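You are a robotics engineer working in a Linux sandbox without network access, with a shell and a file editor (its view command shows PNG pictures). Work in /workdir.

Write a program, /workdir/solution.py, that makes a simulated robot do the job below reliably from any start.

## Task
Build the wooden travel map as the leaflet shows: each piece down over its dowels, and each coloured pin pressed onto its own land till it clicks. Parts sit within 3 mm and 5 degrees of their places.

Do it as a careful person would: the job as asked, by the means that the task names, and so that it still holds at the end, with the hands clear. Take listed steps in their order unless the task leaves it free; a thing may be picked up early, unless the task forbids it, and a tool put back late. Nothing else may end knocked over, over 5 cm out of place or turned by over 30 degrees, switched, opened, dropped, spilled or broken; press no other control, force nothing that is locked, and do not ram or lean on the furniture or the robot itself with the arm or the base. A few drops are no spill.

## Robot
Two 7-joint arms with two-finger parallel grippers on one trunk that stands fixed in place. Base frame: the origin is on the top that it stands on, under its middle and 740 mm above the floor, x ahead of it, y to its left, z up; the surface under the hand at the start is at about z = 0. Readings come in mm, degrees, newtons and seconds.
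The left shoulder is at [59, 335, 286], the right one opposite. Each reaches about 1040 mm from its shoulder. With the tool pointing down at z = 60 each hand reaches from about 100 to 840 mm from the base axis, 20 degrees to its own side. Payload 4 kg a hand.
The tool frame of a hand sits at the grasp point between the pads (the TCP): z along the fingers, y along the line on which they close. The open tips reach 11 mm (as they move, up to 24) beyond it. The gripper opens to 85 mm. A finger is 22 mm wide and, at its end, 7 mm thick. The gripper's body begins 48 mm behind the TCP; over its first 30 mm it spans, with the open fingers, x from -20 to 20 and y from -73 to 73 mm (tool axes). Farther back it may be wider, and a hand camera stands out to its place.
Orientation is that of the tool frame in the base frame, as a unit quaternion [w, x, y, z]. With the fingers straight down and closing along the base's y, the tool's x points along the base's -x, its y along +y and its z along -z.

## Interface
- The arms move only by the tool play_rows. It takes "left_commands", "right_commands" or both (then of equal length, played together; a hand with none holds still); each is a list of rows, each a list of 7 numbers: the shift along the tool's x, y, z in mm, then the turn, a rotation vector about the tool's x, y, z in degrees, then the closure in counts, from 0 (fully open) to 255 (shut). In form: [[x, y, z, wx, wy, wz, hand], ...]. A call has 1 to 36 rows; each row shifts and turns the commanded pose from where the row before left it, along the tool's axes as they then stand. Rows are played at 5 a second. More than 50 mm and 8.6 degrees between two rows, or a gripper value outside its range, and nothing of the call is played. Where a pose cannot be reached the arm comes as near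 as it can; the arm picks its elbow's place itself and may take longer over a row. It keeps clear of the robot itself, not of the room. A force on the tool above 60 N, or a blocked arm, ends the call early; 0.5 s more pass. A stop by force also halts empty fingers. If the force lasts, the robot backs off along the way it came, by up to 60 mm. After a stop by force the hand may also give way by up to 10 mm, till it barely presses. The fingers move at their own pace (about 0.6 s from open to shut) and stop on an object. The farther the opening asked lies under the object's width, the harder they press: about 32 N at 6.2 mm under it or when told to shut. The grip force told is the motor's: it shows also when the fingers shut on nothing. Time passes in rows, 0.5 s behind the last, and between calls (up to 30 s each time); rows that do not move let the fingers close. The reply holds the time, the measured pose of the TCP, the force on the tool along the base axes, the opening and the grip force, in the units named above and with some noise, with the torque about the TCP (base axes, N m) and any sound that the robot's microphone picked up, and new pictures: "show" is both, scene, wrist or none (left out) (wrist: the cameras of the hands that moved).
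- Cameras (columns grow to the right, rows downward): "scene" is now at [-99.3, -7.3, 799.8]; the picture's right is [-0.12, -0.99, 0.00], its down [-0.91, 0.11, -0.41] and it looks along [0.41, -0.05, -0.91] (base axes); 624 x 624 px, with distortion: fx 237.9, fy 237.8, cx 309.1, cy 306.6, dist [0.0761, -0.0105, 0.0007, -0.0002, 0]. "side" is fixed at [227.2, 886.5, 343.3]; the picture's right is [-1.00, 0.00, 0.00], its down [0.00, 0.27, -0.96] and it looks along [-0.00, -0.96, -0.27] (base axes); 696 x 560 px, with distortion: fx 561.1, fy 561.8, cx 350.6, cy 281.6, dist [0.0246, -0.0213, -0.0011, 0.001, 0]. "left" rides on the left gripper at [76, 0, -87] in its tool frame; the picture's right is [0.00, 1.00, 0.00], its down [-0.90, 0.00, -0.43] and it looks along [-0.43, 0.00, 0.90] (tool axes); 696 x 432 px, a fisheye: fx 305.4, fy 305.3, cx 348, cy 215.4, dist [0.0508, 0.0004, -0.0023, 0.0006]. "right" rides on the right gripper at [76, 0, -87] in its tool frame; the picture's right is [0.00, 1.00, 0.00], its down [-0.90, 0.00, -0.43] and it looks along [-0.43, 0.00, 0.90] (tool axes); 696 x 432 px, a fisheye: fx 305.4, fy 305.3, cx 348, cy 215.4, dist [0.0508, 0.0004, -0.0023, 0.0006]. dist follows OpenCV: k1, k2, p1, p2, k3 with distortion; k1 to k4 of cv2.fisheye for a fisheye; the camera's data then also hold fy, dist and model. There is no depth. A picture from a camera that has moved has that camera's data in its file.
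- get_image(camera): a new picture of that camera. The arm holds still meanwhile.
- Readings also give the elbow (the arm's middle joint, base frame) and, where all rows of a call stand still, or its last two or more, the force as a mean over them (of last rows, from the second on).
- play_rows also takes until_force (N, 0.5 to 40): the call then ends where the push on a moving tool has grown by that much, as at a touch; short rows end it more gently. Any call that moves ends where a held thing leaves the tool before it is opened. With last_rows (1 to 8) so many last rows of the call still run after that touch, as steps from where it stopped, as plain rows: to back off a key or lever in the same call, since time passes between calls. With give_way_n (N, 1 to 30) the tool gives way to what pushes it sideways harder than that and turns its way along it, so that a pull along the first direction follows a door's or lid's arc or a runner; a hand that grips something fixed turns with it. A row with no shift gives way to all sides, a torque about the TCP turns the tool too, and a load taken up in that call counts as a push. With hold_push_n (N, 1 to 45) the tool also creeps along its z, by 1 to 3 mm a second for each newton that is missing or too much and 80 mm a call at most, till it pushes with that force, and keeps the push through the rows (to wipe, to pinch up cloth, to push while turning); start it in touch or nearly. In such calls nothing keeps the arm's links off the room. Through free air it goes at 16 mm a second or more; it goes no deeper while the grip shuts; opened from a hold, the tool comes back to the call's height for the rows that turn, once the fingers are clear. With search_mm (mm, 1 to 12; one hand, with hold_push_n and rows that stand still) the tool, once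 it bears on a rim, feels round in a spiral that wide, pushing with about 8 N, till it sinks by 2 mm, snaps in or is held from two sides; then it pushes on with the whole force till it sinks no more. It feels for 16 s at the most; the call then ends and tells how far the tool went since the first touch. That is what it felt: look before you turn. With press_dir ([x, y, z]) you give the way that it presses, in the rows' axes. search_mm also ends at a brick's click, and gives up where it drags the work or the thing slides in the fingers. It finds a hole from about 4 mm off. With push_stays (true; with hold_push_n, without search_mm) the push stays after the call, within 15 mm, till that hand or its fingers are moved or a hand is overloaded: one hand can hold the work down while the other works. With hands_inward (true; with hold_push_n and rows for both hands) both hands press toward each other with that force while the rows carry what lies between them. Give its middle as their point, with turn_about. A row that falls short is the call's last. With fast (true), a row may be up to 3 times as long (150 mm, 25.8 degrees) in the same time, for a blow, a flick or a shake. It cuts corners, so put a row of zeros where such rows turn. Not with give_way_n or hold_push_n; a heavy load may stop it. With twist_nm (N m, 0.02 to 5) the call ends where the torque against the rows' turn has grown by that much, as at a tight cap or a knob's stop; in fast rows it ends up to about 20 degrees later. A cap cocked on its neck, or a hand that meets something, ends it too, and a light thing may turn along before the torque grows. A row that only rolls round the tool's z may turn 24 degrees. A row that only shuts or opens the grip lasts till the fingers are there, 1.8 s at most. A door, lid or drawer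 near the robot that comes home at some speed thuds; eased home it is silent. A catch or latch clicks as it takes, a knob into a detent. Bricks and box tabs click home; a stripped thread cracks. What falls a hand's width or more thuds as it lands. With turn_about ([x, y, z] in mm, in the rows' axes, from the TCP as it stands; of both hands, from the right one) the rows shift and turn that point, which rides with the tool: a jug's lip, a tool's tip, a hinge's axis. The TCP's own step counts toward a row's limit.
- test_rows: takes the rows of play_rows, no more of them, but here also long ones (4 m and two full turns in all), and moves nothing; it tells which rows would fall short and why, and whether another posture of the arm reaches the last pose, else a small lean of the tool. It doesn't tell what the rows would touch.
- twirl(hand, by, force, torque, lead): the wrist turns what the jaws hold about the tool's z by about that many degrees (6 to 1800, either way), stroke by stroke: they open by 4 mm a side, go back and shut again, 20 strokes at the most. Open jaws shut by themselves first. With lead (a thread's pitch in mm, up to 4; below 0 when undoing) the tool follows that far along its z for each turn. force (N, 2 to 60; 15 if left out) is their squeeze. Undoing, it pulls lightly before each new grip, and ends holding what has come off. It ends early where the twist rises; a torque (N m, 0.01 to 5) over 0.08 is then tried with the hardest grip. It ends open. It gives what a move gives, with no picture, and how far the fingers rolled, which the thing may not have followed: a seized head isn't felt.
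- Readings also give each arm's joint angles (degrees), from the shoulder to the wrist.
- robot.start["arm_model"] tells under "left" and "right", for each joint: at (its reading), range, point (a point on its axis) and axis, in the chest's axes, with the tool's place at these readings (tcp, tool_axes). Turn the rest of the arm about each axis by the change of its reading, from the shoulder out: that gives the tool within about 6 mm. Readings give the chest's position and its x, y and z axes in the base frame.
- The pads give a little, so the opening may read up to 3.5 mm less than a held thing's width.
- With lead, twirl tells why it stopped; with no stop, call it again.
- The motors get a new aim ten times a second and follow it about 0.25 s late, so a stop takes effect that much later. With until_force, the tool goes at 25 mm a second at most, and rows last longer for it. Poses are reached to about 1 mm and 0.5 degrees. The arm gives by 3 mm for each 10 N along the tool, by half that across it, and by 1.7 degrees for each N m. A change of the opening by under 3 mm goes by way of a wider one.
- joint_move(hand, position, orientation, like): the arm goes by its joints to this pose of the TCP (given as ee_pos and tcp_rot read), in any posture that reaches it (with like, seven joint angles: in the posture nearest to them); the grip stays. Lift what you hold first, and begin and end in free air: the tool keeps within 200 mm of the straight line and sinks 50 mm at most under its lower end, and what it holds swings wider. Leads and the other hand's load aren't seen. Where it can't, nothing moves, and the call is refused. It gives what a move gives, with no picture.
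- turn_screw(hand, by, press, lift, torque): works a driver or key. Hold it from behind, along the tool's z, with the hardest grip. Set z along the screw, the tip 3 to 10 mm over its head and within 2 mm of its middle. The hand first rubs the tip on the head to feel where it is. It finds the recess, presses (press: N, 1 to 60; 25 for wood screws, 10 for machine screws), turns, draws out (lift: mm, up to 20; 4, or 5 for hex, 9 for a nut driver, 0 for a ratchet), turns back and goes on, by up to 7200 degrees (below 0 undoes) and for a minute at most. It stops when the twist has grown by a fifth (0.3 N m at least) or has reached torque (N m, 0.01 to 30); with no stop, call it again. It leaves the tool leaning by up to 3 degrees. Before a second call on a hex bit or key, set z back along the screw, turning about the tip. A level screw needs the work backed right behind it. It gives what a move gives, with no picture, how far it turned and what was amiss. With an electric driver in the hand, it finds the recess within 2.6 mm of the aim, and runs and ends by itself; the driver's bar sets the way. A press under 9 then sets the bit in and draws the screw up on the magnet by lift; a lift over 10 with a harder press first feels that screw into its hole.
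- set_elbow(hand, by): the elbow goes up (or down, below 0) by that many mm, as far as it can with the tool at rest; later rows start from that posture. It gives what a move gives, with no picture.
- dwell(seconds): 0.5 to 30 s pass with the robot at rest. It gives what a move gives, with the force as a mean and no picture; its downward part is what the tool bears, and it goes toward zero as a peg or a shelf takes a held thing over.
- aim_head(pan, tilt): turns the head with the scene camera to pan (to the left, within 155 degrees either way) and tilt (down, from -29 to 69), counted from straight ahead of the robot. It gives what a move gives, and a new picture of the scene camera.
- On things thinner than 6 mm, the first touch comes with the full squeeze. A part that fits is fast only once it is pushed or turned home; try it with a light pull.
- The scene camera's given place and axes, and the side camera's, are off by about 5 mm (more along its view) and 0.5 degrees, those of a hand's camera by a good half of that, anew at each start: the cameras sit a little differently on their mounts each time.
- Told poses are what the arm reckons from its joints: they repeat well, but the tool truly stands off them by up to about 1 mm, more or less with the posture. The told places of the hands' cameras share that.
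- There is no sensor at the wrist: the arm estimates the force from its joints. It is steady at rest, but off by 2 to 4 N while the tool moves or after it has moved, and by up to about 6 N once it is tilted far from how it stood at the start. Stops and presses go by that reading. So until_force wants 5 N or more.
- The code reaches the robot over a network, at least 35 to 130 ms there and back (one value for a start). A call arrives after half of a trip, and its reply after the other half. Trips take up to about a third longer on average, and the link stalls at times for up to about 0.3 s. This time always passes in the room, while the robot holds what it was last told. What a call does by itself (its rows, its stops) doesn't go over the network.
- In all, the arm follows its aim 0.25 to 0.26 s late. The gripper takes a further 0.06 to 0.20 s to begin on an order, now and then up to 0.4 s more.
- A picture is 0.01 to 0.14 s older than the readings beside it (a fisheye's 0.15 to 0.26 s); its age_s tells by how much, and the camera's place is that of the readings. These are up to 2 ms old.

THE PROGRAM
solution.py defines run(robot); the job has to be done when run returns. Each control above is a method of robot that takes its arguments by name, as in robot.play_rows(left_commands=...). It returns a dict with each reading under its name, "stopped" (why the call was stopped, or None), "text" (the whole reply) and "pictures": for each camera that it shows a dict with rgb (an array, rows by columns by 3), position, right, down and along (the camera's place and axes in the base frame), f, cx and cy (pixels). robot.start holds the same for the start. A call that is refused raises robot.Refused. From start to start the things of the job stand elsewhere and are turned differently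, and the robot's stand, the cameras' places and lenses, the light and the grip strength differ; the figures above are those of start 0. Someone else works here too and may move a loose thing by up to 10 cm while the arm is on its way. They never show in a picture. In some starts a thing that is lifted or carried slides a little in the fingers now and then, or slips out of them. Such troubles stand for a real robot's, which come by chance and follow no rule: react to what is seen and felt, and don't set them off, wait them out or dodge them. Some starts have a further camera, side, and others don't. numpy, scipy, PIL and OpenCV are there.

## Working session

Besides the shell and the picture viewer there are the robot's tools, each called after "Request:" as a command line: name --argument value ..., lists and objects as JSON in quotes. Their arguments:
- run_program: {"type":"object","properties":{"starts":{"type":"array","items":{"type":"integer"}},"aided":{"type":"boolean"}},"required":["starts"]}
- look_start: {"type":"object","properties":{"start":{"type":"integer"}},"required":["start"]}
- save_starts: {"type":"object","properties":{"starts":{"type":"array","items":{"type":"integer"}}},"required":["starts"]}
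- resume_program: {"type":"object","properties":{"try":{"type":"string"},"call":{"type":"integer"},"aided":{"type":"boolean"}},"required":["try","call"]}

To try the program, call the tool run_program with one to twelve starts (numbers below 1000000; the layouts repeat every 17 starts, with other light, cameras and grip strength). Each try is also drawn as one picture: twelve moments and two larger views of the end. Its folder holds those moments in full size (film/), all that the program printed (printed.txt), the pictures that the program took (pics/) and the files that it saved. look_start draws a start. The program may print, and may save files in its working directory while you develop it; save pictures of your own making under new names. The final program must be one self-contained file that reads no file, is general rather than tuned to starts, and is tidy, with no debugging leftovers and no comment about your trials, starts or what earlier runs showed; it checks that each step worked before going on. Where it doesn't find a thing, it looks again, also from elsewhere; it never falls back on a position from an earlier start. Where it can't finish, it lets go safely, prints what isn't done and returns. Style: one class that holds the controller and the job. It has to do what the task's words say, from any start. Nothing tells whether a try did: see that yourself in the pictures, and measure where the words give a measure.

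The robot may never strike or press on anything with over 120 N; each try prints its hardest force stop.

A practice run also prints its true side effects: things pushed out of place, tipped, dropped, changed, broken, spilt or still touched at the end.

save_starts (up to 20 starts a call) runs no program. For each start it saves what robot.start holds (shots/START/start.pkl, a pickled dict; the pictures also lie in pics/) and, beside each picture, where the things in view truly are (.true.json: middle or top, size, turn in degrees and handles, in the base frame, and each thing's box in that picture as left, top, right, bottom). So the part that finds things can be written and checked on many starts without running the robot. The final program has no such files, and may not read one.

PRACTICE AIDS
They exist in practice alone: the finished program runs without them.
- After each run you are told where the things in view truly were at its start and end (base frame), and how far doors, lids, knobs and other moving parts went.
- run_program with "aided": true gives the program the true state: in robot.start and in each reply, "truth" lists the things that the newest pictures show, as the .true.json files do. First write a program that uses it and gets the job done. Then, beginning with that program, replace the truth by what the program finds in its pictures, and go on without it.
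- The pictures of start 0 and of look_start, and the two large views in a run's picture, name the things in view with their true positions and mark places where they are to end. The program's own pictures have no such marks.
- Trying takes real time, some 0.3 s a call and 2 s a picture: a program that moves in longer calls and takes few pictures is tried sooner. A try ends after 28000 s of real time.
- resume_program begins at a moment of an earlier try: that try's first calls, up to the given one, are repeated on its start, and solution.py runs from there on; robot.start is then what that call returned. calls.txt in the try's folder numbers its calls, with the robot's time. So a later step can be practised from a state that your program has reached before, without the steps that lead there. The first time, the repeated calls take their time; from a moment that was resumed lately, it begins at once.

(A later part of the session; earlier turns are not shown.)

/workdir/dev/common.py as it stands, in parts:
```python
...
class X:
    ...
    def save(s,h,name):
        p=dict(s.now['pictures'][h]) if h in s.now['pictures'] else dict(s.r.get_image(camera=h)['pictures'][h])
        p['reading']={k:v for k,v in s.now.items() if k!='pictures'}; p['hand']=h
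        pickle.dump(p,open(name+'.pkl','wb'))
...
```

```bash
cd /workdir && cat src/b_motion.py src/c_parts.py
```

```text
class MapBuilder:
    def __init__(self, robot):
        self.robot, self.now = robot, robot.start
        self.random = np.random.default_rng(0)
        self.opening = dict.fromkeys(SIDE, WIDE)      # as asked of each hand
        self.mount = dict.fromkeys(SIDE, np.eye(4))   # each camera's true pose, from its told one
        self.cast = {}                                # each camera's colour cast
        self.table_hue = {}
        self.bare = np.zeros(len(TABLE), bool)        # where the bare table has been seen
        self.board = {}                               # the board's pose as each arm sees it
        self.leaflet = None
        self.where = {}                               # the last known pose of each part
        self.done = []
        self.held = None
        self.views = []
        self.pin = pin_surface()

    # ---- Moving ----

    def pose(self, hand):
        w, *xyz = self.now[hand + "_tcp_rot"]
        pose = frame(self.now[hand + "_ee_pos"])
        pose[:3, :3] = Rotation.from_quat([*xyz, w]).as_matrix()
        return pose

    def rows(self, hand, poses, still=0):
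        poses = [self.pose(hand), *poses]
        steps = [step_between(a, b) for a, b in zip(poses, poses[1:])] + [np.zeros(6)] * still
        closure = int(np.clip((86 - self.opening[hand]) / 0.338, 0, 255))
        return {hand + "_commands": [[*step.tolist(), closure] for step in steps]}

    def play(self, hand, poses=(), still=0, **options):
        """Takes a hand through these poses. Tells whether it went through without a stop."""
        while len(poses) + still > MAX_ROWS:
            first, poses = poses[:MAX_ROWS - 6], poses[MAX_ROWS - 6:]
            if not self.play(hand, first) or not self.is_at(hand, first[-1]):
                return False
        self.now = self.robot.play_rows(**self.rows(hand, poses, still), **options)
        return not self.now["stopped"]

    def is_at(self, hand, pose):
        return (abs(step_between(self.pose(hand), pose)) < (4, 4, 4, 2, 2, 2)).all()

    def grip(self, hand, opening):
        self.opening[hand] = opening
        self.play(hand, still=3)
        return self.now[hand + "_opening"]

    def spell(self, hand, pose):
        """Position and Euler angles of a tool pose, with the yaw counted within the wrist's own range."""
        yaw, pitch, roll = Rotation.from_matrix(pose[:3, :3] @ FINGERS_DOWN).as_euler("ZYX", degrees=True)
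        x, y = pose[:2, 3] - WRIST * pose[:2, 2] - SHOULDER[:2] * (1, SIDE[hand])
        near = np.degrees(np.arctan2(y, x)) + SIDE[hand] * (180 - SWIVEL - posture(hand, pose)[0][6])
        return np.r_[pose[:3, 3], near + wrapped(yaw - near), pitch, roll]

    @staticmethod
    def track(stations, stride):
        """Tool poses from the first station on through the others, at most `stride` apart."""
        spelt = []
        for a, b in zip(stations, stations[1:]):
            count = int(max(np.linalg.norm((b - a)[:3]) / stride, np.linalg.norm((b - a)[3:]) / (0.2 * stride))) + 1
            spelt += list(np.linspace(a, b, count + 1)[1:])
        spelt = np.array(spelt)
        return list(tool(spelt[:, :3], *spelt[:, 3:].T))

    def can_follow(self, hand, poses):
        reply = self.robot.test_rows(**self.rows(hand, poses))
        if "fall short" in reply["text"]: self.log("TEST", reply["text"][:150])
        return "fall short" not in reply["text"]

    def line(self, hand, goal, stride=30, **options):
        """Moves the tool straight to a pose close by."""
        a, b = self.spell(hand, self.pose(hand)), self.spell(hand, goal)
        b[3] = a[3] + wrapped(b[3] - a[3])
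        return self.play(hand, self.track([a, b], stride), **options)

    def stand(self):
        """The leaflet on its stand, as an obstacle."""
        sheet = self.leaflet @ frame(roll=90 - LEAFLET_LEAN) @ frame((0, LEAFLET_LENGTH / 2, -40))
        return sheet, (LEAFLET_WIDTH / 2, LEAFLET_LENGTH / 2, 40), 10

    def obstacles(self, hand, but=None):
        """What this hand has to keep clear of while the other is parked, with a margin round the big things."""
        found = [rod((0, 0, -50), (0, 0, 20), 59), (frame((-20, 0, 97)), (88, 24, 9), 8),
                 rod((-14, 0, 108), (-140, 0, 800), 40)]
        found += [rod((60, 330 * side, -50), (60, 332 * side, 290), 58) for side in SIDE.values()]
        parked = self.home(OTHER[hand])
        found += [rod(backed(parked, WRIST)[:3, 3], backed(parked, 60)[:3, 3], 105), self.stand()]
        found.append((self.board[hand] @ frame((0, 0, -BOARD_TOP)), (*BOARD_HALF, BOARD_TOP), 0))
        for name, pose in self.where.items():
            if name != but:
                ends, radius = ((8, 20), HEAD_RADIUS) if name in PINS else ((9, STUD_TOP - 5), KNOB_RADIUS + 1)
                found.append(rod(*carried(pose, [(0, 0, z) for z in ends]), radius))
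        return found

    def travel(self, hand, goal, **options):
        """Moves a hand through free air to a pose, round whatever is in the way."""
        balls = hand_shape(max(self.opening[hand], 20))
        if self.held:
            balls = np.vstack([balls, self.held.balls])
        obstacles = self.obstacles(hand, self.held and self.held.name)
        a, b = self.spell(hand, self.pose(hand)), self.spell(hand, goal)
        share = np.linspace(0, 1, 13)[:, None]
        for count in (1, 200):
            vias = (a + b) / 2 + self.random.normal(size=(count, 6)) * (count > 1) * (110, 110, 0, 35, 12, 0)
            vias[count // 2 + 1:, 2] += self.random.uniform(0, 150, len(vias[count // 2 + 1:]))
            ways = np.concatenate([a + share * (vias[:, None] - a), vias[:, None] + share * (b - vias[:, None])], 1)
            poses = tool(ways[..., :3], *np.moveaxis(ways[..., 3:], -1, 0))
            lowest = (carried(poses, balls[:, :3])[..., 2] - balls[:, 3]).min(-1)
            ease = np.stack([np.minimum(clearance(poses, balls, obstacles), 12), np.minimum(lowest, 80) + 3,
                             -20 * np.maximum(strain(hand, poses), 0.5)])
            lack = np.clip(np.minimum(ease[..., :1], ease[..., -1:]) - 4 - ease, 0, None).max(-1)
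            cost = np.linalg.norm(np.diff(ways, axis=1) * (1, 1, 2, 1, 3, 3), axis=-1).sum(-1) + 50 * lack.sum(0)
            for best in np.argsort(cost)[:6]:
                stations = [a, vias[best], b]
                if lack[:, best].max() < (0.1 if count == 1 else 6) and self.can_follow(hand, self.track(stations, 80)):
                    return self.play(hand, self.track(stations, 26 if self.held else 38), **options) and self.is_at(hand, goal)
        return False

    def home(self, hand):
        return tool((330, 570 * SIDE[hand], 190), 150 * SIDE[hand])

    def unwind(self, hand):
        """Brings an arm home by its joints, into the posture that the plans count on."""
        pose, goal = self.pose(hand), self.home(hand)
        if pose[2, 3] < 170:
            self.line(hand, backed(pose, 180 - pose[2, 3]), until_force=15)
        *xyz, w = Rotation.from_matrix(goal[:3, :3]).as_quat().tolist()
        self.now = self.robot.joint_move(hand=hand, position=goal[:3, 3].tolist(), orientation=[w, *xyz],
                                         like=posture(hand, goal)[0].tolist())

    def park(self, hand):
        if not self.is_at(hand, self.home(hand)) and not self.travel(hand, self.home(hand)):
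            self.unwind(hand)

    def visit(self, hand, goal):
        """Parks the other arm, takes an empty hand to a pose and gives its picture from there."""
        self.park(OTHER[hand])
        if not self.travel(hand, goal, still=2, show="wrist"):
            self.unwind(hand)
            if not self.travel(hand, goal, still=2, show="wrist"):
                return None
        return self.view(hand)

    # ---- Looking ----

    def view(self, camera):
        """The newest picture of a camera, with all that is needed to measure in it."""
        picture = self.now["pictures"][camera]
        told = frame(picture["position"])
        told[:3, :3] = Rotation.from_matrix(np.transpose([picture[k] for k in ("right", "down", "along")])).as_matrix()
        view = SimpleNamespace(rgb=blur(picture["rgb"].astype(np.float32), 0.5), hand=camera, pose=told,
                               focal=(picture["f"], picture["fy"]), centre=(picture["cx"], picture["cy"]),
                               dist=picture["dist"], fisheye=picture["model"] == "fisheye", images={})
        if camera in SIDE:
            view.pose, view.tool, view.opening = told @ self.mount[camera], self.pose(camera), self.now[camera + "_opening"]
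        return view

    def look_at(self, point, back, hands=SIDE, yaw=None, pitch=10):
        """A picture of a point from an easy pose about `back` away, at the yaw and pitch wished for if it can be."""
        choices = grid(np.arange(-180, 180, 15), np.arange(-30, 51, 10), (back, 0.75 * back, 1.25 * back))
        poses = tool(point, choices[:, 0], choices[:, 1], back=choices[:, 2])
        ranked = []
        for hand in hands:
            self.opening[hand] = WIDE
            gap = clearance(poses, hand_shape(WIDE), self.obstacles(hand))
            turn = abs(wrapped(choices[:, 0] - (self.spell(hand, self.pose(hand))[3] if yaw is None else yaw)))
            cost = 3 * strain(hand, poses) + np.clip(20 - gap, 0, None) ** 2 / 100 + (choices[:, 2] != back) / 2
            cost += ((choices[:, 1] - pitch) / 30) ** 2 + turn / (200 if yaw is None else 50)
            cost += self.is_at(hand, self.home(hand)) / 2
            ranked += [(cost[i], hand, i) for i in np.argsort(cost)[:20:4] if gap[i] > 5 and cost[i] < 10]
        for _, hand, i in sorted(ranked)[:3]:
            view = self.visit(hand, poses[i])
            if view:
                self.views.append(view)
                return view
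        return None

    # ---- The board and the leaflet ----

    @staticmethod
    def against_table(view):
        """How far each pixel's colour lies from the table's, and by how much it is lighter."""
        pixels = project(view, at_height(grid(np.arange(100, 600, 10), np.arange(-500, 501, 10)), 0))
        logs = np.log(view.rgb + 5)
        logs -= np.median([sample(channel, pixels) for channel in np.moveaxis(logs, -1, 0)], axis=1)
        return np.linalg.norm(logs - logs.mean(-1, keepdims=True), axis=-1), logs[..., 2]

    def find_furniture(self, pan):
        """Finds the board, but for half a turn, and the foot of the leaflet with the head's camera."""
        self.now = self.robot.aim_head(pan=pan, tilt=60)
        view = self.view("scene")
        red, _, blue = np.moveaxis(view.rgb + 5, -1, 0)
        cells = grid(*[np.arange(-half - 18, half + 20, 4) for half in BOARD_HALF])
        depth = (BOARD_HALF - abs(cells)).min(1)
        cells, inside = cells[depth < 30], depth[depth < 30] > 0
        score, board = match(view, np.log(blue / red), frame((400, 0, BOARD_TOP)), 280, cells,
                             np.where(inside, 1 / inside.sum(), -1 / (~inside).sum()), np.arange(-180, 0, 2), 4)
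        cells = grid(np.arange(-LEAFLET_WIDTH / 2 - 30, LEAFLET_WIDTH / 2 + 30, 3), np.arange(-13.5, 15, 3))
        inside = (abs(cells[:, 0]) < LEAFLET_WIDTH / 2) & (cells[:, 1] > 0)
        tint, light = self.against_table(view)
        paper = np.clip(light / 0.3, 0, 1) - 0.6 * np.clip(1.5 - tint / 0.07, 0, 1)
        contrast, self.leaflet = match(view, paper, frame((520, 0, 0)), 220, cells,
                                       np.where(inside, 1 / inside.sum(), -1 / (~inside).sum()), np.arange(-130, -50), 3)
        self.board = dict.fromkeys(SIDE, board)
        self.log("furniture", score, contrast, board[:2, 3], self.leaflet[:2, 3])
        return score > 0.15 and contrast > 0.75

    def lines(self, view):
        """An image of the thin bright lines on the board's blue face."""
        if "lines" not in view.images:
            light = np.log(view.rgb @ np.float32([0, 0.6, 0.4]) + 5)
            blueness = blur(view.rgb[..., 2] - view.rgb[..., 0], 1.5) / (blur(view.rgb[..., 2], 1.5) + 20)
            view.images["face"] = cv2.erode((blueness > 0.08).astype(np.float32), np.ones((5, 5)))
            view.images["lines"] = (blur(light, 0.5) - blur(light, 2.5)) * view.images["face"]
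        return view.images["lines"]

    def printed(self):
        """Points and normals of the outlines printed on the board that no piece covers yet."""
        bare = [border(np.array(land[3:]) * PRINT_SCALE + PRINT_SHIFT, 1.5)
                for name, land in LANDS.items() if name not in self.done]
        return [at_height(np.vstack(part), 0) for part in zip(*bare)]

    def fit_board(self, view, pose, slack, reaches=(4, 2.5, 1.5)):
        image, (points, normals) = self.lines(view), self.printed()

        def measure(view, pose, reach):
            placed = carried(pose, points)
            seen = in_sight(view, placed) & (sample(view.images["face"], project(view, placed)) > 0.5)
            seen &= unit(view.pose[:3, 3] - placed)[:, 2] > 0.55
            pixels, across, strength = find_edges(view, image, placed[seen], normals[seen] @ pose[:3, :3].T, reach, True)
            return points[seen], pixels, across, strength > 0.04

        pose, ((agree, due),) = fit(measure, [view], pose, slack, reaches)
        self.log("board", agree, due, pose[:3, 3])
        return pose if agree > max(20, 0.6 * due) else None

    def seek_board(self, view, reach, yaws, slack):
        points = self.printed()[0][:, :2]
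        _, pose = match(view, np.clip(self.lines(view), 0, 0.15), self.board[view.hand], reach, points,
                        np.ones(len(points)), yaws, 1.5)
        return self.fit_board(view, pose, slack)

    def calibrate(self, hand):
        """Looks at the board from several sides to learn how this hand's camera sits, and where the board is."""
        shots = []
        for aside, turn, pitch, back in ((60, 80, 20, 190), (-60, 140, 0, 130), (0, 200, 30, 150), (70, 270, 10, 170),
                                         (-70, 220, -10, 110), (0, 110, 10, 100)):
            point = self.board[hand][:3, 3] + (-10, aside * SIDE[hand], 0)
            view = self.look_at(point, back, [hand], (turn - 40) * SIDE[hand], pitch)
            yaws = np.arange(-4, 4.1, 0.8)
            pose = view and self.seek_board(view, 25, np.r_[yaws, yaws + 180], (20, 20, 20, 5, 5, 5))
            if pose is not None:
                shots.append((view.pose, np.linalg.inv(view.pose) @ pose))
                self.board[hand] = pose
        if len(shots) < 4:
            return False
        first = self.board[hand]

        def misses(x):
            mount, board = step_pose(x[:6]), first @ step_pose(x[6:])
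            apart = [step_between(board, told @ mount @ seen) * (3, 3, 3, 10, 10, 10) for told, seen in shots]
            return np.r_[np.ravel(apart), x[:6] / (4, 4, 4, 0.6, 0.6, 0.6), board[2, 3] - BOARD_TOP]

        result = least_squares(misses, np.zeros(12), loss="soft_l1")
        self.mount[hand], self.board[hand] = step_pose(result.x[:6]), first @ step_pose(result.x[6:])
        for view in self.views:
            if view.hand == hand:
                view.pose = view.pose @ self.mount[hand]
        self.balance(hand, [view for view in self.views if view.hand == hand])
        self.log("calibrated", hand, result.x[:6], self.board[hand][:3, 3], abs(result.fun).max())
        return True

    def balance(self, hand, views):
        """Takes a camera's colour cast from the board's blue, and the table's colour from round the board."""
        self.cast[hand] = np.zeros(2)
        cells = grid(*[np.arange(-half - 65, half + 70, 10) for half in BOARD_HALF])
        depth, cells = (BOARD_HALF - abs(cells)).min(1), carried(self.board[hand], at_height(cells, 0))
        board, table = (np.median(np.vstack([self.hues_at(view, part)[0] for view in views]), axis=0)
                        for part in (cells[depth > 10], cells[depth < -20]))
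        self.cast[hand] = board - BOARD_HUE
        self.table_hue[hand] = table - self.cast[hand]

    # ---- The parts ----

    def hues(self, view):
        logs = np.log(view.rgb + 5)
        return logs[..., ::2] - logs[..., 1:2] - np.float32(self.cast[view.hand])

    def hues_at(self, view, points):
        """The colours at those of the points that are in sight, and which these are."""
        seen = in_sight(view, points)
        columns, rows = np.rint(project(view, points[seen])).astype(int).T
        return self.hues(view)[rows, columns], seen

    def image(self, view, name):
        """An image in which a part, or any knob, stands out from all round it."""
        key = "wood" if name in LANDS else name
        if key not in view.images:
            red, green, _ = np.moveaxis(view.rgb, -1, 0)
            if key == "wood":
                image = np.clip(self.hues(view) @ (2, -0.6) + 0.2, 0, 1)
            elif key == "light":
                image = red / (blur(red, 6) + 5)
            elif key == "contrast":
                image = np.hypot(*np.gradient(np.log(green + 10)))
            elif key == "white":
                off = np.maximum(abs(blur(self.hues(view), 0.5) + (0.005, 0.03)) - (0.025, 0.08), 0).sum(-1)
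                image = np.clip(1 - off / 0.11, 0, np.clip(5 * green / np.median(green[:200]) - 1, 0, 1))
                image = cv2.morphologyEx(image, cv2.MORPH_OPEN, np.ones((3, 3)))
            else:
                a, b, least = HUES[key]
                along, off = np.moveaxis(self.hues(view) @ np.array([[a, -b], [b, a]]) / np.hypot(a, b), -1, 0)
                image = np.minimum(along / np.hypot(a, b), 1) - 2 * np.maximum(abs(off) - 0.08, 0)
                image = np.maximum(image, 0) + 0.5 - least
            view.images[key] = image.astype(np.float32)
        return view.images[key]

    def spots(self, views, name):
        """Points at which the views show a blob like this pin, or like a piece's knob, and no other part is known."""
        kind, radius = (name, 10.5) if name in PINS else ("knob", 7.0)
        eyes, directions = [], []
        for view in views:
            mask = cv2.morphologyEx(np.uint8(self.image(view, kind) > 0.5), cv2.MORPH_CLOSE, np.ones((3, 3)))
            count, _, stats, middles = cv2.connectedComponentsWithStats(mask)
            for ray, (_, _, width, height, area) in zip(rays(view, middles)[1:], stats[1:]):
                distance = (view.pose[2, 3] - 20) / max(-ray[2], 1e-3)
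                size = radius * view.focal[0] / distance
                if ray[2] < -0.45 and 0.6 < area / size ** 2 < 7 and max(width, height) < 4.5 * size:
                    eyes.append(view.pose[:3, 3])
                    directions.append(ray)
        eyes, directions = np.reshape(eyes, (-1, 3)), np.reshape(directions, (-1, 3))
        heights = np.arange(6, 70, 2)[:, None]
        points = (eyes + directions * ((heights - eyes[:, 2]) / directions[:, 2])[..., None]).reshape(-1, 3)
        points = points[(abs(points[:, :2] - (330, 0)) < (450, 760)).all(1)]
        votes = np.exp(-(np.cross(points[:, None] - eyes, directions) ** 2).sum(-1) / 30)
        found = []
        while votes.size and votes.max() > 0.9:
            best = (votes.sum(1) - abs(points[:, 2] - GRIP_HEIGHT) / 100).argmax()
            found.append(points[best])
            votes[:, votes[best] >= min(0.1, votes[best].max())] = 0
        taken = [self.stand(), *(rod(middle(pose), middle(pose), 10) for other, pose in self.where.items() if other != name)]
        return [spot for spot in found if clearance(frame(spot), np.zeros((1, 4)), taken) > 0]

    def resemblance(self, view, name, poses):
        """How well each of many poses of a part agrees with a view, from 0 to 1."""
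        image = self.image(view, name)
        if name in PINS:
            points = (self.pin[0][::41] - (0, 0, 14)) * 0.85 + (0, 0, 14)
            return np.clip(sample(image, project(view, carried(poses, points))) / 0.7, 0, 1).mean(-1)
        points, normals = piece_rim(name, 6, carried(np.linalg.inv(poses), view.pose[None, :3, 3])[..., 0, :])
        inside, outside = (sample(image, project(view, carried(poses, points + way * normals))) for way in (-2.5, 2.5))
        return np.clip((inside - outside) / 0.7, -0.3, 1).mean(-1)

    def edges(self, view, name, pose, reach):
        """Looks for a part's edges in a view, as fit() needs them."""
        eye = carried(np.linalg.inv(pose), [view.pose[:3, 3]])[0]
        if name in PINS:
            points, normals = self.pin
            keep = abs((normals * unit(eye - points)).sum(1)) < 0.055
            points, normals = points[keep], normals[keep]
            keep = ~through_pin(eye, points + 0.8 * normals)
            groups = [(name, points[keep], normals[keep])]
        else:
            groups = [(name, *piece_rim(name, 1.5, eye)), ("light", *hole_rims(name))]
        marks = []
        for kind, points, normals in groups:
            seen = in_sight(view, carried(pose, points))
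            if name in LANDS:
                seen &= ~behind_ball(eye, points, GRIP_HEIGHT, 9) & ~behind_ball(eye, points, STUD_TOP - 4, 7)
            placed = carried(pose, points[seen]), normals[seen] @ pose[:3, :3].T
            pixels, across, strength = find_edges(view, self.image(view, kind), *placed, reach)
            pixels -= across * EDGE_BIAS[kind]
            if name == "white":
                # Against grey fingers or paper only its shading sets it off.
                others, _, contrast = find_edges(view, self.image(view, "contrast"), *placed, reach, ridge=True)
                pixels, strength = np.where(strength[:, None] > 0.1, pixels, others), np.maximum(strength, contrast)
            marks.append((points[seen], pixels, across, strength > 0.06))
        return [np.concatenate(column) for column in zip(*marks)]

    def fit_part(self, name, views, pose, slack, reaches=(6, 3, 2), expected=None):
        """A part's pose fitted to its edges, and the share of them that each view shows where they belong."""
        pose, counts = fit(lambda view, pose, reach: self.edges(view, name, pose, reach), views, pose, slack, reaches, expected)
        return pose, counts[:, 0] / np.maximum(counts[:, 1], 30)

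    def follow(self, name, view, pose, slack):
        """The pose of a part that lies about where it is expected, from one view. None if it doesn't."""
        guess, best = pose, (0.6, None)
        for _ in range(2):
            found, (share,) = self.fit_part(name, [view], guess, slack, expected=pose)
            self.log("follow", name, share, step_between(pose, found), self.resemblance(view, name, found))
            if share > best[0] and self.resemblance(view, name, found) > 0.4:
                best = (share, found)
            if best[0] > 0.8:
                break
            guesses = pose @ np.array([step_pose(step) for step in self.random.normal(0, 2, (1500, 6)) * slack])
            guess = guesses[self.resemblance(view, name, guesses).argmax()]
        return best[1]

    @staticmethod
    def guesses(name, spot, askew):
        """Poses that would put a pin's middle, or a piece's knob, at a spot."""
        if name in PINS:
            turns = grid(np.arange(0, 360, 15), (PIN_LYING,)) if askew else np.zeros((1, 2))
            return backed(frame(spot, *turns.T), GRIP_HEIGHT)
        leans = grid(np.arange(0, 360, 45), (10, 22)) if askew else np.zeros((1, 2))
        leans = frame(spot, *leans.T) @ frame(yaw=-leans[:, 0])
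        return (leans[:, None] @ frame((0, 0, -GRIP_HEIGHT), np.arange(0, 360, 4))).reshape(-1, 4, 4)

    def candidates(self, name, spots, askew):
        """The likeliest poses of a part, each with the nearest views that show it."""
        ranked = []
        for spot in spots:
            near = [view for view in self.views if in_sight(view, spot[None])[0]]
            near = sorted(near, key=lambda view: np.linalg.norm(view.pose[:3, 3] - spot))[:4]
            if near:
                poses = self.guesses(name, spot, askew)
                scores = np.sort([self.resemblance(view, name, poses) for view in near], axis=0)[-2:].mean(0)
                best = poses[scores.argmax()]
                other = poses[(scores * ((poses[:, :3, :3] * best[:3, :3]).sum((1, 2)) < 1)).argmax()]
                # A lying pin looks much the same from either end.
                ranked += [(scores.max() + len(near) / 20, pose, near) for pose in (best, other)[:1 + askew]]
        return [entry[1:] for entry in sorted(ranked, key=lambda entry: -entry[0])[:4]]

    def locate(self, name):
        """Finds a part in the views at hand and notes its pose. Tells how sure that is, from 0 to 1."""
        spots, best = self.spots(self.views, name)[:30], (0.5, None)
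        for askew in (False, True):
            for guess, near in self.candidates(name, spots, askew):
                lean = 5 if askew else 0.05
                pose, _ = self.fit_part(name, near, guess, (5, 5, 5, lean, lean, 10), (6, 4, 3))
                shares = [min(self.fit_part(name, [view], pose, (0.5,) * 3 + (0.05,) * 3, (3, 1.6))[1][0],
                              self.resemblance(view, name, pose) + 0.3) for view in near]
                score = np.mean(np.sort([*shares, 0.45, 0.45])[-3:]) - 0.03 * askew - max(-pose[2, 3] - 4, 0) / 30
                self.log("  try", name, askew, np.array(shares), pose[:3, 3], pose[2, 2])
                if score > best[0]:
                    best = (score, pose)
                if best[0] > 0.9 and not askew:
                    break
            if best[0] > 0.9:
                break
        for view in self.views:
            view.images.pop(name, None)
        self.log("locate", name, best[0], best[1] is not None and best[1][:3, 3])
        if best[1] is None:
            return 0
        self.where[name] = settled(name, best[1])
        return best[0]
```

```bash
cd /workdir && cat src/d_job.py src/t_dev.py; cat build.sh; cat dev/sum.sh
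```

```text
    # ---- Searching ----

    def survey(self, hand, scatter):
        for x, y in LOOKOUTS + self.random.uniform(-scatter, scatter, LOOKOUTS.shape):
            self.look_at((x, y * SIDE[hand], 0), 200, [hand])

    def take_stock(self):
        """Notes from the views at hand where the loose parts are and where the table is bare."""
        found = [name for name in (*LANDS, *PINS) if name not in self.done and self.locate(name)]
        self.bare[:] = False
        for view in self.views:
            hues, seen = self.hues_at(view, TABLE)
            self.bare[seen] |= np.linalg.norm(hues - self.table_hue[view.hand], axis=1) < 0.05
        return found

    def look_round(self, name):
        """Looks from three sides at where a part was last seen, and once more if it shows only faintly."""
        for _ in range(2):
            self.views = []
            for yaw in np.arange(0, 360, 120) + self.random.uniform(0, 120):
                self.look_at(self.where[name][:3, 3] * (1, 1, 0), 190, yaw=yaw)
            certainty = self.locate(name)
            if not 0 < certainty < 0.75:
                break
        return certainty > 0.65

    def find(self, name):
        """Looks for a part round its last known place, then all over the table."""
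        if name in self.where and self.look_round(name):
            return True
        for scatter in (30, 80):
            self.views = []
            for hand in SIDE:
                self.survey(hand, scatter)
            if name in self.take_stock() and self.look_round(name):
                return True
        return False

    def move_board(self, before, after):
        """Notes that the board, with all that is on it, has slid as from one pose to another."""
        turn = angle_about(before[:3, 0], after[:3, 0], (0, 0, 1))
        move = frame(after[:3, 3] * (1, 1, 0), turn) @ frame(before[:3, 3] * (-1, -1, 0))
        self.board = {hand: move @ board for hand, board in self.board.items()}
        self.where.update({name: self.seat("left", name) for name in self.done})

    def inspect(self):
        """Looks over the board, follows it if it has been moved, and strikes off what has left its seat."""
        self.views = []
        for east, pitch in ((-110, 10), (110, 10), (-50, 30), (50, -10)):
            self.look_at(carried(self.board["left"], [(east, 0, 0)])[0], 200, pitch=pitch)
        covered = [land for pin, land in PINS.items() if pin in self.done]
        seen = [name for name in self.done if name not in covered and self.locate(name) > 0.6]
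        found = {name: self.where[name] for name in seen}
        if len(seen) > 2:
            board, knobs = self.board["left"], np.array([LANDS[PINS.get(name, name)][0] for name in seen])
            places = carried(np.linalg.inv(board), [found[name][:3, 3] for name in seen])[:, :2]
            x, y, turn = least_squares(lambda v: (knobs @ frame(yaw=v[2])[:2, :2].T + v[:2] - places).ravel(),
                                       np.ones(3), loss="soft_l1").x
            self.move_board(board, board @ frame((x, y, 0), turn))
        for view in self.views if len(seen) <= 2 else ():
            board = self.seek_board(view, 130, np.arange(-40, 41), (20, 20, 1, 0.3, 0.3, 5))
            if board is not None:
                self.move_board(self.board[view.hand], board)
                break
        self.where.update(found)
        self.done = [name for name in self.done if name in covered or name in seen and self.is_seated(name, found[name])]
        self.log("BOARD", self.board["left"][:3, 3], len(self.done))

    # ---- Planning ----

    def seat(self, hand, name):
        """Where a part belongs."""
        return self.board[hand] @ frame((*LANDS[PINS.get(name, name)][0], KNOB_TOP if name in PINS else 0))

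    @staticmethod
    def grasps(name, pose):
        """Tool poses in a part's frame, by yaw and pitch, that take its knob or its head; and what each costs."""
        grasps = tool((0, 0, HEAD_HEIGHT if name in PINS else GRIP_HEIGHT), YAWS[:, None], PITCHES)
        if name in PINS:
            up, room = (pose @ grasps)[..., 2, :3], 13 if pose[2, 2] > 0.85 else HEAD_RADIUS - 1.5
        else:
            up, room = grasps[..., 2, :3], GRIP_HEIGHT - PIECE_TOP - 2.3
        slant = abs(up[..., 0])
        depth = (room - (11 - 7 * slant) * slant - (OPEN / 2 + 7) * abs(up[..., 1])) / np.maximum(-up[..., 2], 0.1)
        depth = depth.clip(-5, 11)
        shift = np.stack([7 * up[..., 0], 0 * depth, depth - FINGER_TIP], -1)
        return grasps @ frame(shift), np.clip(4 - depth, 0, None) ** 2 / 8 + 100 * (depth < 0.5)

    def effort(self, hand, name, poses):
        """The cost of working at each of these tool poses: of coming along the fingers, and of lifting."""
        stations = np.stack([poses, backed(poses, HOVER / 2), backed(poses, HOVER), lifted(poses, 25)])
        tilt = np.degrees(np.arccos(np.clip(-poses[..., 2, 2], -1, 1)))
        cost = 3 * strain(hand, stations).max(0) + (tilt / 30) ** 2
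        fit_for_use = (cost < 9) & (tilt < 56)
        if fit_for_use.any():
            gap = clearance(stations[:, fit_for_use], hand_shape(OPEN), self.obstacles(hand, name)).min(0)
            cost[fit_for_use] += np.clip(8 - gap, 0, None) ** 2 / 12 + 100 * (gap < 1)
        return cost + 100 * ~fit_for_use

    def transfer(self, name, start, goal=None, tried=()):
        """The cheapest way to take a part from one pose to another, or to its seat, in one grasp."""
        grasps, grip_cost = self.grasps(name, start)
        plans = []
        for hand in SIDE:
            end = self.seat(hand, name) if goal is None else goal
            taking, putting = grip_cost + self.effort(hand, name, start @ grasps), self.effort(hand, name, end @ grasps)
            for plan in tried:
                likeness = (plan.tool[:3, :3] * (start @ grasps)[..., :3, :3]).sum((-1, -2))
                taking += 2 * (plan.hand == hand) * np.clip(likeness - 2, 0, 1)
            # A pin may be turned about its axis on the way, a piece may not.
            turns = wrapped(YAWS[:, None] - YAWS)[..., None]
            swing = abs(wrapped(turns + angle_about(end[:3, 1], start[:3, 1], (0, 0, 1))))
            cost = taking[:, None] + putting + (swing / 200 if name in PINS else 100 * (turns != 0))
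            i, j, k = np.unravel_index(cost.argmin(), cost.shape)
            plans.append(SimpleNamespace(name=name, hand=hand, cost=cost[i, j, k], grasp=grasps[i, k],
                                         tool=start @ grasps[i, k], goal=end @ frame(yaw=YAWS[j] - YAWS[i]),
                                         final=goal is None))
        return min(plans, key=lambda plan: plan.cost)

    def free_places(self, name):
        """Some poses on the bare table, near its middle, with room for a part."""
        room = ndimage.distance_transform_edt(np.pad(self.bare.reshape(len(TABLE_X), -1), 1))[1:-1, 1:-1].ravel() * 5
        for other, pose in self.where.items():
            if other != name:
                room = np.minimum(room, np.linalg.norm(TABLE - pose[:3, 3], axis=1) - extent(other))
        off_board = (abs(carried(np.linalg.inv(self.board["left"]), TABLE)[:, :2]) - BOARD_HALF).max(1)
        spots = TABLE[np.minimum(room, off_board) > extent(name) + 10]
        remoteness = np.linalg.norm(spots - (350, 0, 0), axis=1) * self.random.uniform(1, 6, len(spots))
        spots = spots[np.argsort(remoteness)[:16]]
        return frame(spots, self.random.uniform(0, 360, len(spots)))

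    def plan(self, name, tried):
        """How to take a part to its seat or, if that is too hard, first to a better place. None if there is no way."""
        best = self.transfer(name, self.where[name], tried=tried)
        if best.cost > 8:
            for place in self.free_places(name):
                first = self.transfer(name, self.where[name], place, tried)
                first.cost += 2 + self.transfer(name, first.goal).cost
                best = min(best, first, key=lambda plan: plan.cost)
        self.log("plan", name, best.hand, best.cost, best.final, self.spell(best.hand, best.tool), self.spell(best.hand, best.goal @ best.grasp))
        return best if best.cost < 100 else None

    # ---- Handling ----

    def hold(self, name, pose):
        """Notes a part's pose in the hand."""
        if name in PINS:
            balls = np.array([(0, 0, FOOT_RADIUS, FOOT_RADIUS), (0, 0, HEAD_HEIGHT, HEAD_RADIUS)])
        else:
            rim = piece_rim(name, 14)[0][:, :2]
            balls = np.c_[rim, np.full((len(rim), 2), PIECE_TOP / 2)]
        self.held = SimpleNamespace(name=name, pose=pose, balls=np.c_[carried(pose, balls[:, :3]), balls[:, 3]])

    def still_holds(self, hand):
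        """Tells whether the part is still between the fingers; if not, notes where it was lost."""
        if self.held and self.now[hand + "_opening"] < 4:
            self.log("LOST", self.held.name, self.now["stopped"], self.pose(hand)[:3, 3])
            self.where[self.held.name], self.held = frame((self.pose(hand) @ self.held.pose)[:3, 3] * (1, 1, 0)), None
        return self.held is not None

    def tool_for(self, pose):
        """The tool pose that puts the held part at a pose."""
        return pose @ np.linalg.inv(self.held.pose)

    @staticmethod
    def headroom(name, pose):
        """By how much a part has to be lifted from a pose to pass over all that is on the board."""
        return max(BOARD_TOP + KNOB_TOP + (PIN_TOP + 8 if name in PINS else 20) - pose[2, 3], 15)

    def pick(self, plan):
        """Takes a part and lifts it."""
        hand, name = plan.hand, plan.name
        self.opening[hand] = OPEN
        view = self.visit(hand, backed(self.where[name] @ plan.grasp, HOVER))
        lean = 0.05 if self.where[name][2, 2] > 0.999 else 4
        pose = view and self.follow(name, view, self.where[name], (3, 3, 1, lean, lean, 3 if name in LANDS else 0.05))
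        if pose is None:
            return False
        self.where[name], goal = pose, pose @ plan.grasp
        self.line(hand, backed(goal, 40))
        if not self.line(hand, goal, 10, until_force=9):
            self.log("TOUCH", name, self.now["stopped"], step_between(self.pose(hand), goal))
            return False
        self.align(hand, goal, 0.8)
        width = 2 * (HEAD_RADIUS if name in PINS else KNOB_RADIUS)
        self.log("grip", name, self.grip(hand, 0), step_between(self.pose(hand), goal))
        if abs(self.grip(hand, 0) - width) > 3.5:
            return False
        held = np.linalg.inv(self.pose(hand)) @ pose
        held[1, 3] -= middle(held)[1]
        self.hold(name, held)
        return self.lift(hand)

    def lift(self, hand):
        """Lifts the held part straight up, and on along the fingers."""
        start = self.pose(hand)
        height = self.headroom(self.held.name, start @ self.held.pose)
        clear = lifted(start, min(height, 15 if self.held.name in PINS else 32))
        top = backed(clear, (start[2, 3] + height - clear[2, 3]) / -start[2, 2])
        self.play(hand, [lifted(start, 2), lifted(start, 7), clear, (clear + top) / 2, top])
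        return self.still_holds(hand)

    def align(self, hand, goal, within):
        """Takes out what the joints have fallen short of a pose."""
        for _ in range(3):
            if np.linalg.norm((self.pose(hand) - goal)[:2, 3]) > within:
                self.play(hand, [goal], still=1)
        self.log("align", step_between(self.pose(hand), goal))

    def show_over(self, hand, goal):
        """Brings the held part above a pose, and measures anew how it is held. Gives the picture."""
        name = self.held.name
        arrived = self.travel(hand, self.tool_for(lifted(goal, self.headroom(name, goal))), still=2, show="wrist")
        if not self.still_holds(hand) or not arrived:
            self.log("NOT ARRIVED", name, self.now["stopped"])
            return None
        view = self.view(hand)
        pose = self.follow(name, view, view.tool @ self.held.pose, (1.5, 1.5, 0.7, 3, 3, 3 if name in LANDS else 0.05))
        if pose is not None:
            self.hold(name, np.linalg.inv(view.tool) @ pose)
        return view if pose is not None or name in PINS else None

    def sight(self, view, name):
        """A part's seat as a picture from right over it shows it. None if the seat isn't there."""
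        board, seat = self.board[view.hand], self.seat(view.hand, name)
        if name in LANDS:
            seen = self.fit_board(view, board, (2, 2, 0.7, 0.2, 0.2, 0.4))
            seen = self.seek_board(view, 12, np.arange(-3, 3.1), (2, 2, 0.7, 0.2, 0.2, 1)) if seen is None else seen
        else:
            land = self.seat(view.hand, PINS[name])
            seen = self.follow(PINS[name], view, land, (2.5, 2.5, 0.7, 0.2, 0.2, 1))
            seen = None if seen is None else frame((seen - land)[:3, 3]) @ board
        if seen is None:
            # A hand that leans far sees too little of the board to tell.
            return seat if view.tool[2, 2] > -0.85 else None
        self.move_board(board, seen)
        return seen @ np.linalg.inv(board) @ seat

    def press_down(self, hand, goal, beyond, force):
        """Presses the tool straight down to a pose, and eases off again. Tells whether something clicked."""
        start = self.pose(hand)
        way = (start - goal)[2, 3] + beyond
        poses = [lifted(start, -depth) for depth in np.linspace(0, way, min(int(way / 1.5), MAX_ROWS - 4) + 2)[1:]]
        stopped = not self.play(hand, poses, still=1, until_force=force)
        clicked = "snap" in self.now["text"]
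        self.log("lower", (self.pose(hand) - goal)[2, 3], stopped, clicked, np.array(self.now[hand + "_wrist_force"]), (self.pose(hand) - start)[:2, 3])
        if not stopped:
            self.play(hand, [lifted(self.pose(hand), (self.pose(hand) - goal)[2, 3] + beyond)])
        return clicked

    def insert(self, hand, seat):
        """Sets the held piece down over its dowels, or presses the held pin onto its stud.

        Tells whether it went in, and whether it clicked.
        """
        play, beyond, force, depth = (0.6, 7, 15, 5) if self.held.name in PINS else (0.25, 2.5, 7, 2.5)
        goal = self.tool_for(seat)
        self.line(hand, lifted(goal, DOWEL + 3), 12, still=1)
        self.align(hand, lifted(goal, DOWEL + 3), play)
        clicked = self.still_holds(hand) and self.press_down(hand, goal, beyond, force)
        if not clicked and depth < (self.pose(hand) - goal)[2, 3] < DOWEL + 4 and self.still_holds(hand):
            self.play(hand, still=2, hold_push_n=max(force, 9), search_mm=3.5, press_dir=(-goal[2, :3]).tolist())
            clicked = "snap" in self.now["text"]
            self.log("SEARCH", (self.pose(hand) - goal)[:3, 3], [l for l in self.now["text"].split("\n") if not l.startswith(("left", "right", "chest", "head", "time"))])
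        return clicked or (self.pose(hand) - goal)[2, 3] < depth, clicked

    def press_home(self, name):
        """Presses a pin that stands on its stud with the shut fingertips. Tells whether it is down."""
        seat = self.seat("left", name)
        poses = tool((*self.where[name][:2, 3], seat[2, 3] + PIN_TOP), YAWS, back=FINGER_TIP)
        costs = {hand: self.effort(hand, name, poses) for hand in SIDE}
        hand = min(SIDE, key=lambda hand: costs[hand].min())
        goal, self.opening[hand] = poses[costs[hand].argmin()], 0
        if not self.visit(hand, backed(goal, 40)):
            return False
        self.line(hand, backed(goal, 12))
        clicked = self.press_down(hand, goal, 8, 18)
        height = (self.pose(hand) - goal)[2, 3]
        self.log("PRESS", name, clicked, height)
        self.line(hand, backed(goal, HOVER))
        return clicked or abs(height) < 2

    def release(self, hand):
        """Opens the fingers and draws them back."""
        if self.held:
            self.where[self.held.name], self.held = settled(self.held.name, self.pose(hand) @ self.held.pose), None
        self.grip(hand, OPEN)
        self.line(hand, backed(self.pose(hand), HOVER), 20, still=2, show="wrist")
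        return self.view(hand)

    def set_down(self, hand, goal):
        """Puts the held part on the table."""
        self.line(hand, self.tool_for(lifted(goal, 12)), 12, until_force=9)
        if self.still_holds(hand):
            self.press_down(hand, self.tool_for(goal), 2.5, 7)
        self.release(hand)

    def put(self, plan):
        """Takes the held part to where a plan ends and lets go of it there."""
        hand, name = plan.hand, plan.name
        for _ in range(3):
            view = self.show_over(hand, plan.goal)
            if view and not plan.final:
                self.set_down(hand, plan.goal)
                return True
            seat = view and self.sight(view, name)
            if seat is None:
                return False
            if name in PINS:
                pin = view.tool @ self.held.pose
                seat = seat @ frame(yaw=angle_about(seat[:3, 1], pin[:3, 1], seat[:3, 2]))
            self.log("seat", name, (seat - self.seat(hand, name))[:3, 3], step_between(view.tool @ self.held.pose, seat))
            went_in, clicked = self.insert(hand, seat)
            if went_in:
                pose = self.follow(name, self.release(hand), seat, (1.5, 1.5, 0.7, 0.5, 0.5, 1 if name in LANDS else 0.05))
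                return pose is not None and self.is_seated(name, pose) and (clicked or name in LANDS)
            if not self.still_holds(hand) or not self.lift(hand):
                return False
        return False

    def is_seated(self, name, pose):
        """Tells whether a piece lies flat at its seat, or a pin stands on its stud."""
        off = abs(step_between(self.seat("left", name), pose))
        if name in PINS:
            return (off[:2] < 12).all() and abs(pose[2, 3] - BOARD_TOP - KNOB_TOP - 3) < 8 and pose[2, 2] > 0.95
        return (off < (5, 5, 3.5, 3, 3, 4)).all()

    def put_back(self, hand):
        """Puts what a hand holds back where it came from or, failing that, straight down; draws the hand clear."""
        if self.still_holds(hand):
            place = self.where[self.held.name]
            if not self.travel(hand, self.tool_for(lifted(place, self.headroom(self.held.name, place)))) and self.held:
                place = self.pose(hand) @ self.held.pose
                place[2, 3] = 0
            if self.still_holds(hand):
                self.set_down(hand, place)
        if self.pose(hand)[2, 3] < 100:
            self.release(hand)

    def recover(self, hand):
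        """After a move has failed. If it wasn't for a lost part, the board may not be as it was."""
        doubtful = self.still_holds(hand)
        self.put_back(hand)
        if doubtful:
            self.inspect()

    # ---- The job ----

    def assemble(self, name):
        """Brings a part to its seat, in as many moves and tries as it takes. Tells whether it is there."""
        tried, went_well = [], name in self.where
        for _ in range(8):
            if name in PINS and PINS[name] not in self.done or not went_well and not self.find(name):
                return False
            if self.is_seated(name, self.where[name]):
                went_well = finished = name in LANDS or self.press_home(name)
            else:
                plan = self.plan(name, tried)
                went_well = plan is not None and self.pick(plan) and self.put(plan)
                finished = went_well and plan.final
                if plan and not went_well:
                    tried.append(plan)
                    self.recover(plan.hand)
            self.log("RESULT", name, went_well, self.now["time"])
            if finished:
                self.where[name] = self.seat("left", name)
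                self.done.append(name)
                return True
        return False

    def prepare(self):
        """Finds the board, the leaflet and the parts."""
        for hand in SIDE:
            self.unwind(hand)
        if not any(self.find_furniture(pan) for pan in (0, -15, 15)):
            return False
        rough = self.board["left"]
        for hand in SIDE:
            if not any(self.calibrate(hand) for _ in range(2)):
                return False
            self.survey(hand, 0)
        self.leaflet[:2, 3] += (self.board["left"] - rough)[:2, 3]
        self.take_stock()
        return True

    def build(self):
        if self.prepare():
            for _ in range(3):
                pieces = [self.assemble(name) for name in LANDS if name not in self.done]
                if all(pieces):
                    all(self.assemble(name) for name in PINS if name not in self.done)
                self.inspect()
                if len(self.done) == len(LANDS) + len(PINS):
                    break
            for hand in SIDE:
                self.park(hand)
        missing = [name for name in (*LANDS, *PINS) if name not in self.done]
        print("Not done: " + ", ".join(missing) if missing else "The map is built.")

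    def log(self, *a):
        print('%5.0f' % self.now['time'], file=open('log.txt', 'a'), *[np.round(np.float64(x), 2) if isinstance(x, (float, np.ndarray, np.floating)) else x for x in a])


def run(robot):
    import pickle, copy
    np.set_printoptions(precision=2, suppress=True, linewidth=200)
    m = MapBuilder(robot)
    record, view0, follow0 = [], m.view, m.follow
    def view(camera):
        v = view0(camera); v.n = len([r for r in record if r[0] == 'view' and r[1]['hand'] == camera]); v.time = m.now['time']
        record.append(('view', {k: x for k, x in vars(v).items() if k not in ('rgb', 'images')}))
        return v
    def follow(name, v, pose, slack):
        out = follow0(name, v, pose, slack)
        record.append(('follow', dict(name=name, hand=v.hand, n=v.n, pose=pose, slack=slack, out=out, held=m.held and m.held.name, done=list(m.done), time=m.now['time'])))
        return out
    m.view, m.follow = view, follow
    try:
        m.build()
    finally:
        pickle.dump(dict(record=record, **{k: getattr(m, k) for k in ('board', 'leaflet', 'mount', 'cast', 'table_hue', 'where', 'bare')}), open('record.pkl', 'wb'))
#!/bin/bash
# usage: build.sh out parts...
cd /workdir; out=$1; shift
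python3 - "$out" "$@" <<'P'
import sys
s=''.join(open('src/'+p+'.py').read() for p in sys.argv[2:]).replace('#LANDS\n',open('src/lands.txt').read())
open(sys.argv[1],'w').write(s); compile(s,sys.argv[1],'exec')
P
#!/bin/bash
# short digest of the last run of each start
for s in "$@"; do d=$(ls -d /workdir/runs/*_start$s | tail -1); echo "== $d: $(tail -1 $d/printed.txt | cut -c1-100)"
grep -E "RESULT.*(False|None)|LOST|SEARCH|TOUCH|NOT ARR|TEST|PRESS|REFUSED|BOARD|plan.* False|locate.*False" $d/log.txt | cut -c1-${W:-150} | head -${N:-14}; done
```

```bash
cd /workdir && cat dev/rec.py dev/util.py | head -90; ls runs/011*; ls runs/011_start23/pics | wc -l; cat src/t_push.py; head -c 700 src/lands.txt
```

```text
import sys; sys.path.insert(0,'/workdir/dev')
from edges import *
class Run:
    def __init__(s,d):
        s.d=d; R=pickle.load(open(d+'/record.pkl','rb')); s.R=R
        m=s.m=MapBuilder(SimpleNamespace(start=dict(time=0))); m.log=lambda *a:0
        for k in R:
            if k!='record': setattr(m,k,R[k])
        s.views={(r['hand'],r['n']):r for k,r in R['record'] if k=='view'}
        s.follows=[r for k,r in R['record'] if k=='follow']
        s.calls=[(int(l.split()[0]),float(l.split()[1])) for l in open(d+'/calls.txt') if l[0].isdigit()]
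    def view(s,hand,n):
        r=s.views[hand,n]
        if not hasattr(s,'pos'): s.pos={f[:-5]+'.png':json.load(open(f)) for f in sorted(glob.glob(s.d+'/pics/*_[lr]*t.json'))}
        told=r['pose']@np.linalg.inv(s.m.mount[hand])
        fs=[f for f in s.pos if f.endswith(hand+'.png')]
        f=min(fs,key=lambda f:np.linalg.norm(np.array(s.pos[f]['position'])-told[:3,3])+.02*abs(fs.index(f)-1-n))
        return SimpleNamespace(**r,rgb=blur(cv2.imread(f)[...,::-1].astype(np.float32),.5),images={},file=f)
def last(s): return sorted(glob.glob(f'/workdir/runs/*_start{s}'))[-1]
import sys, pickle, glob, time, json, os
sys.path.insert(0,'/workdir')
import numpy as np, cv2
np.set_printoptions(precision=2,suppress=True,linewidth=200)
def sheet(tiles,n,name='m'):
    tiles=list(tiles)
    while len(tiles)%n: tiles.append(tiles[0]*0)
    cv2.imwrite(f'/workdir/tmp/{name}.png',np.vstack([np.hstack(tiles[i:i+n]) for i in range(0,len(tiles),n)])[...,::-1])
def survey(d):
    S=pickle.load(open(d+'/survey.pkl','rb'))
    for v in S['views']: v.rgb=v.rgb.astype(np.float32)
    return S
def truth(s):
    out={}
    for f in glob.glob(f'/workdir/shots/{s%17}/pics/*.true.json'):
        d=json.load(open(f)); d=d if isinstance(d,list) else d.get('things',d)
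        for t in d: out[t['name']]=t
    return out
def truth_poses(s):
    import solution as S
    T=truth(s); out={}
    for n,l in S.LANDS.items():
        t=T[n.lower()+(' piece' if n!='compass rose' else '')]; V=np.array(l[3:]); c=(V.max(0)+V.min(0))/2
        out[n]=S.frame((*t['centre'][:2],0),t['yaw'])@S.frame((*(np.array(l[0])-c),0))
    for n in S.PINS:
        t=T[n+' map pin']; out[n]=S.frame((*t['centre'][:2],t['centre'][2]-14)); 
        if t.get('tilt',0)>20: out[n]=S.frame(t['centre'],0,90)@S.frame((0,0,-14))
    return out
runs/011_start21:
calls.txt
film
film.png
log.txt
pics
printed.txt
record.pkl
solution.py

runs/011_start23:
calls.txt
film
film.png
log.txt
pics
printed.txt
record.pkl
solution.py

runs/011_start27:
calls.txt
film
film.png
log.txt
pics
printed.txt
record.pkl
solution.py
292

    def log(self, *a): pass

def run(robot):
    m = MapBuilder(robot)
    for hand in SIDE: m.unwind(hand)
    m.find_furniture(0)
    m.opening['left'] = 0
    p = carried(m.board['left'], [(0, 0, 0)])[0]; d = m.board['left'][:3, 0] * np.sign(m.board['left'][1, 0])
    a = p + d * 235; a[2] = 4
    m.travel('left', tool(a + (0, 0, 70), 90, back=24)); m.line('left', tool(a, 90, back=24), 10, until_force=10)
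    m.line('left', tool(a - d * 45, 90, back=24), 2, until_force=25)
    print(m.now['stopped'], m.now['left_wrist_force'], m.now['left_ee_pos'], a)
    m.line('left', tool(a + (0, 0, 70), 90, back=24))
LANDS = {
    "North America": [
        (-114.2, 37.2), (-144.0, 68.9), (-90.8, 40.4), (-181.7, 83.0), (-110.4, 81.3), (-105.7, 64.4),
        (-92.0, 55.3), (-87.5, 69.0), (-73.4, 64.4), (-63.1, 52.4), (-80.3, 39.0), (-89.6, 16.3),
        (-96.6, 20.8), (-108.0, 16.3), (-97.7, 1.3), (-102.3, -4.8), (-118.5, 4.3), (-139.2, 31.3),
        (-143.8, 52.5), (-162.1, 64.6), (-187.4, 69.2)],
    "Greenland": [
        (-45.1, 83.6), (-63.3, 95.9), (-27.6, 94.4), (-80.2, 94.7), (-64.5, 103.5), (-29.8, 104.8),
        (-13.9, 97.4), (-20.7, 81.1), (-47.2, 62.9), (-58.7, 73.4), (-63.3, 85.6)],
    "Europe": [
        (33.2, 58.6), (11.5, 48.5), (51.7, 65.8), (24.1, 82.4), (48.4, 77.7), (62.1, 79.4)
```

```bash
cd /workdir && python3 -c "
from PIL import Image
a=Image.open('start0/pics/000_side.png'); print(a.size)
b=Image.open('start0/pics/000_left.png')
o=Image.new('RGB',(1400,560)); o.paste(a,(0,0)); o.paste(b,(700,0)); o.save('tmp/m.png')"
```

```text
(696, 560)
```

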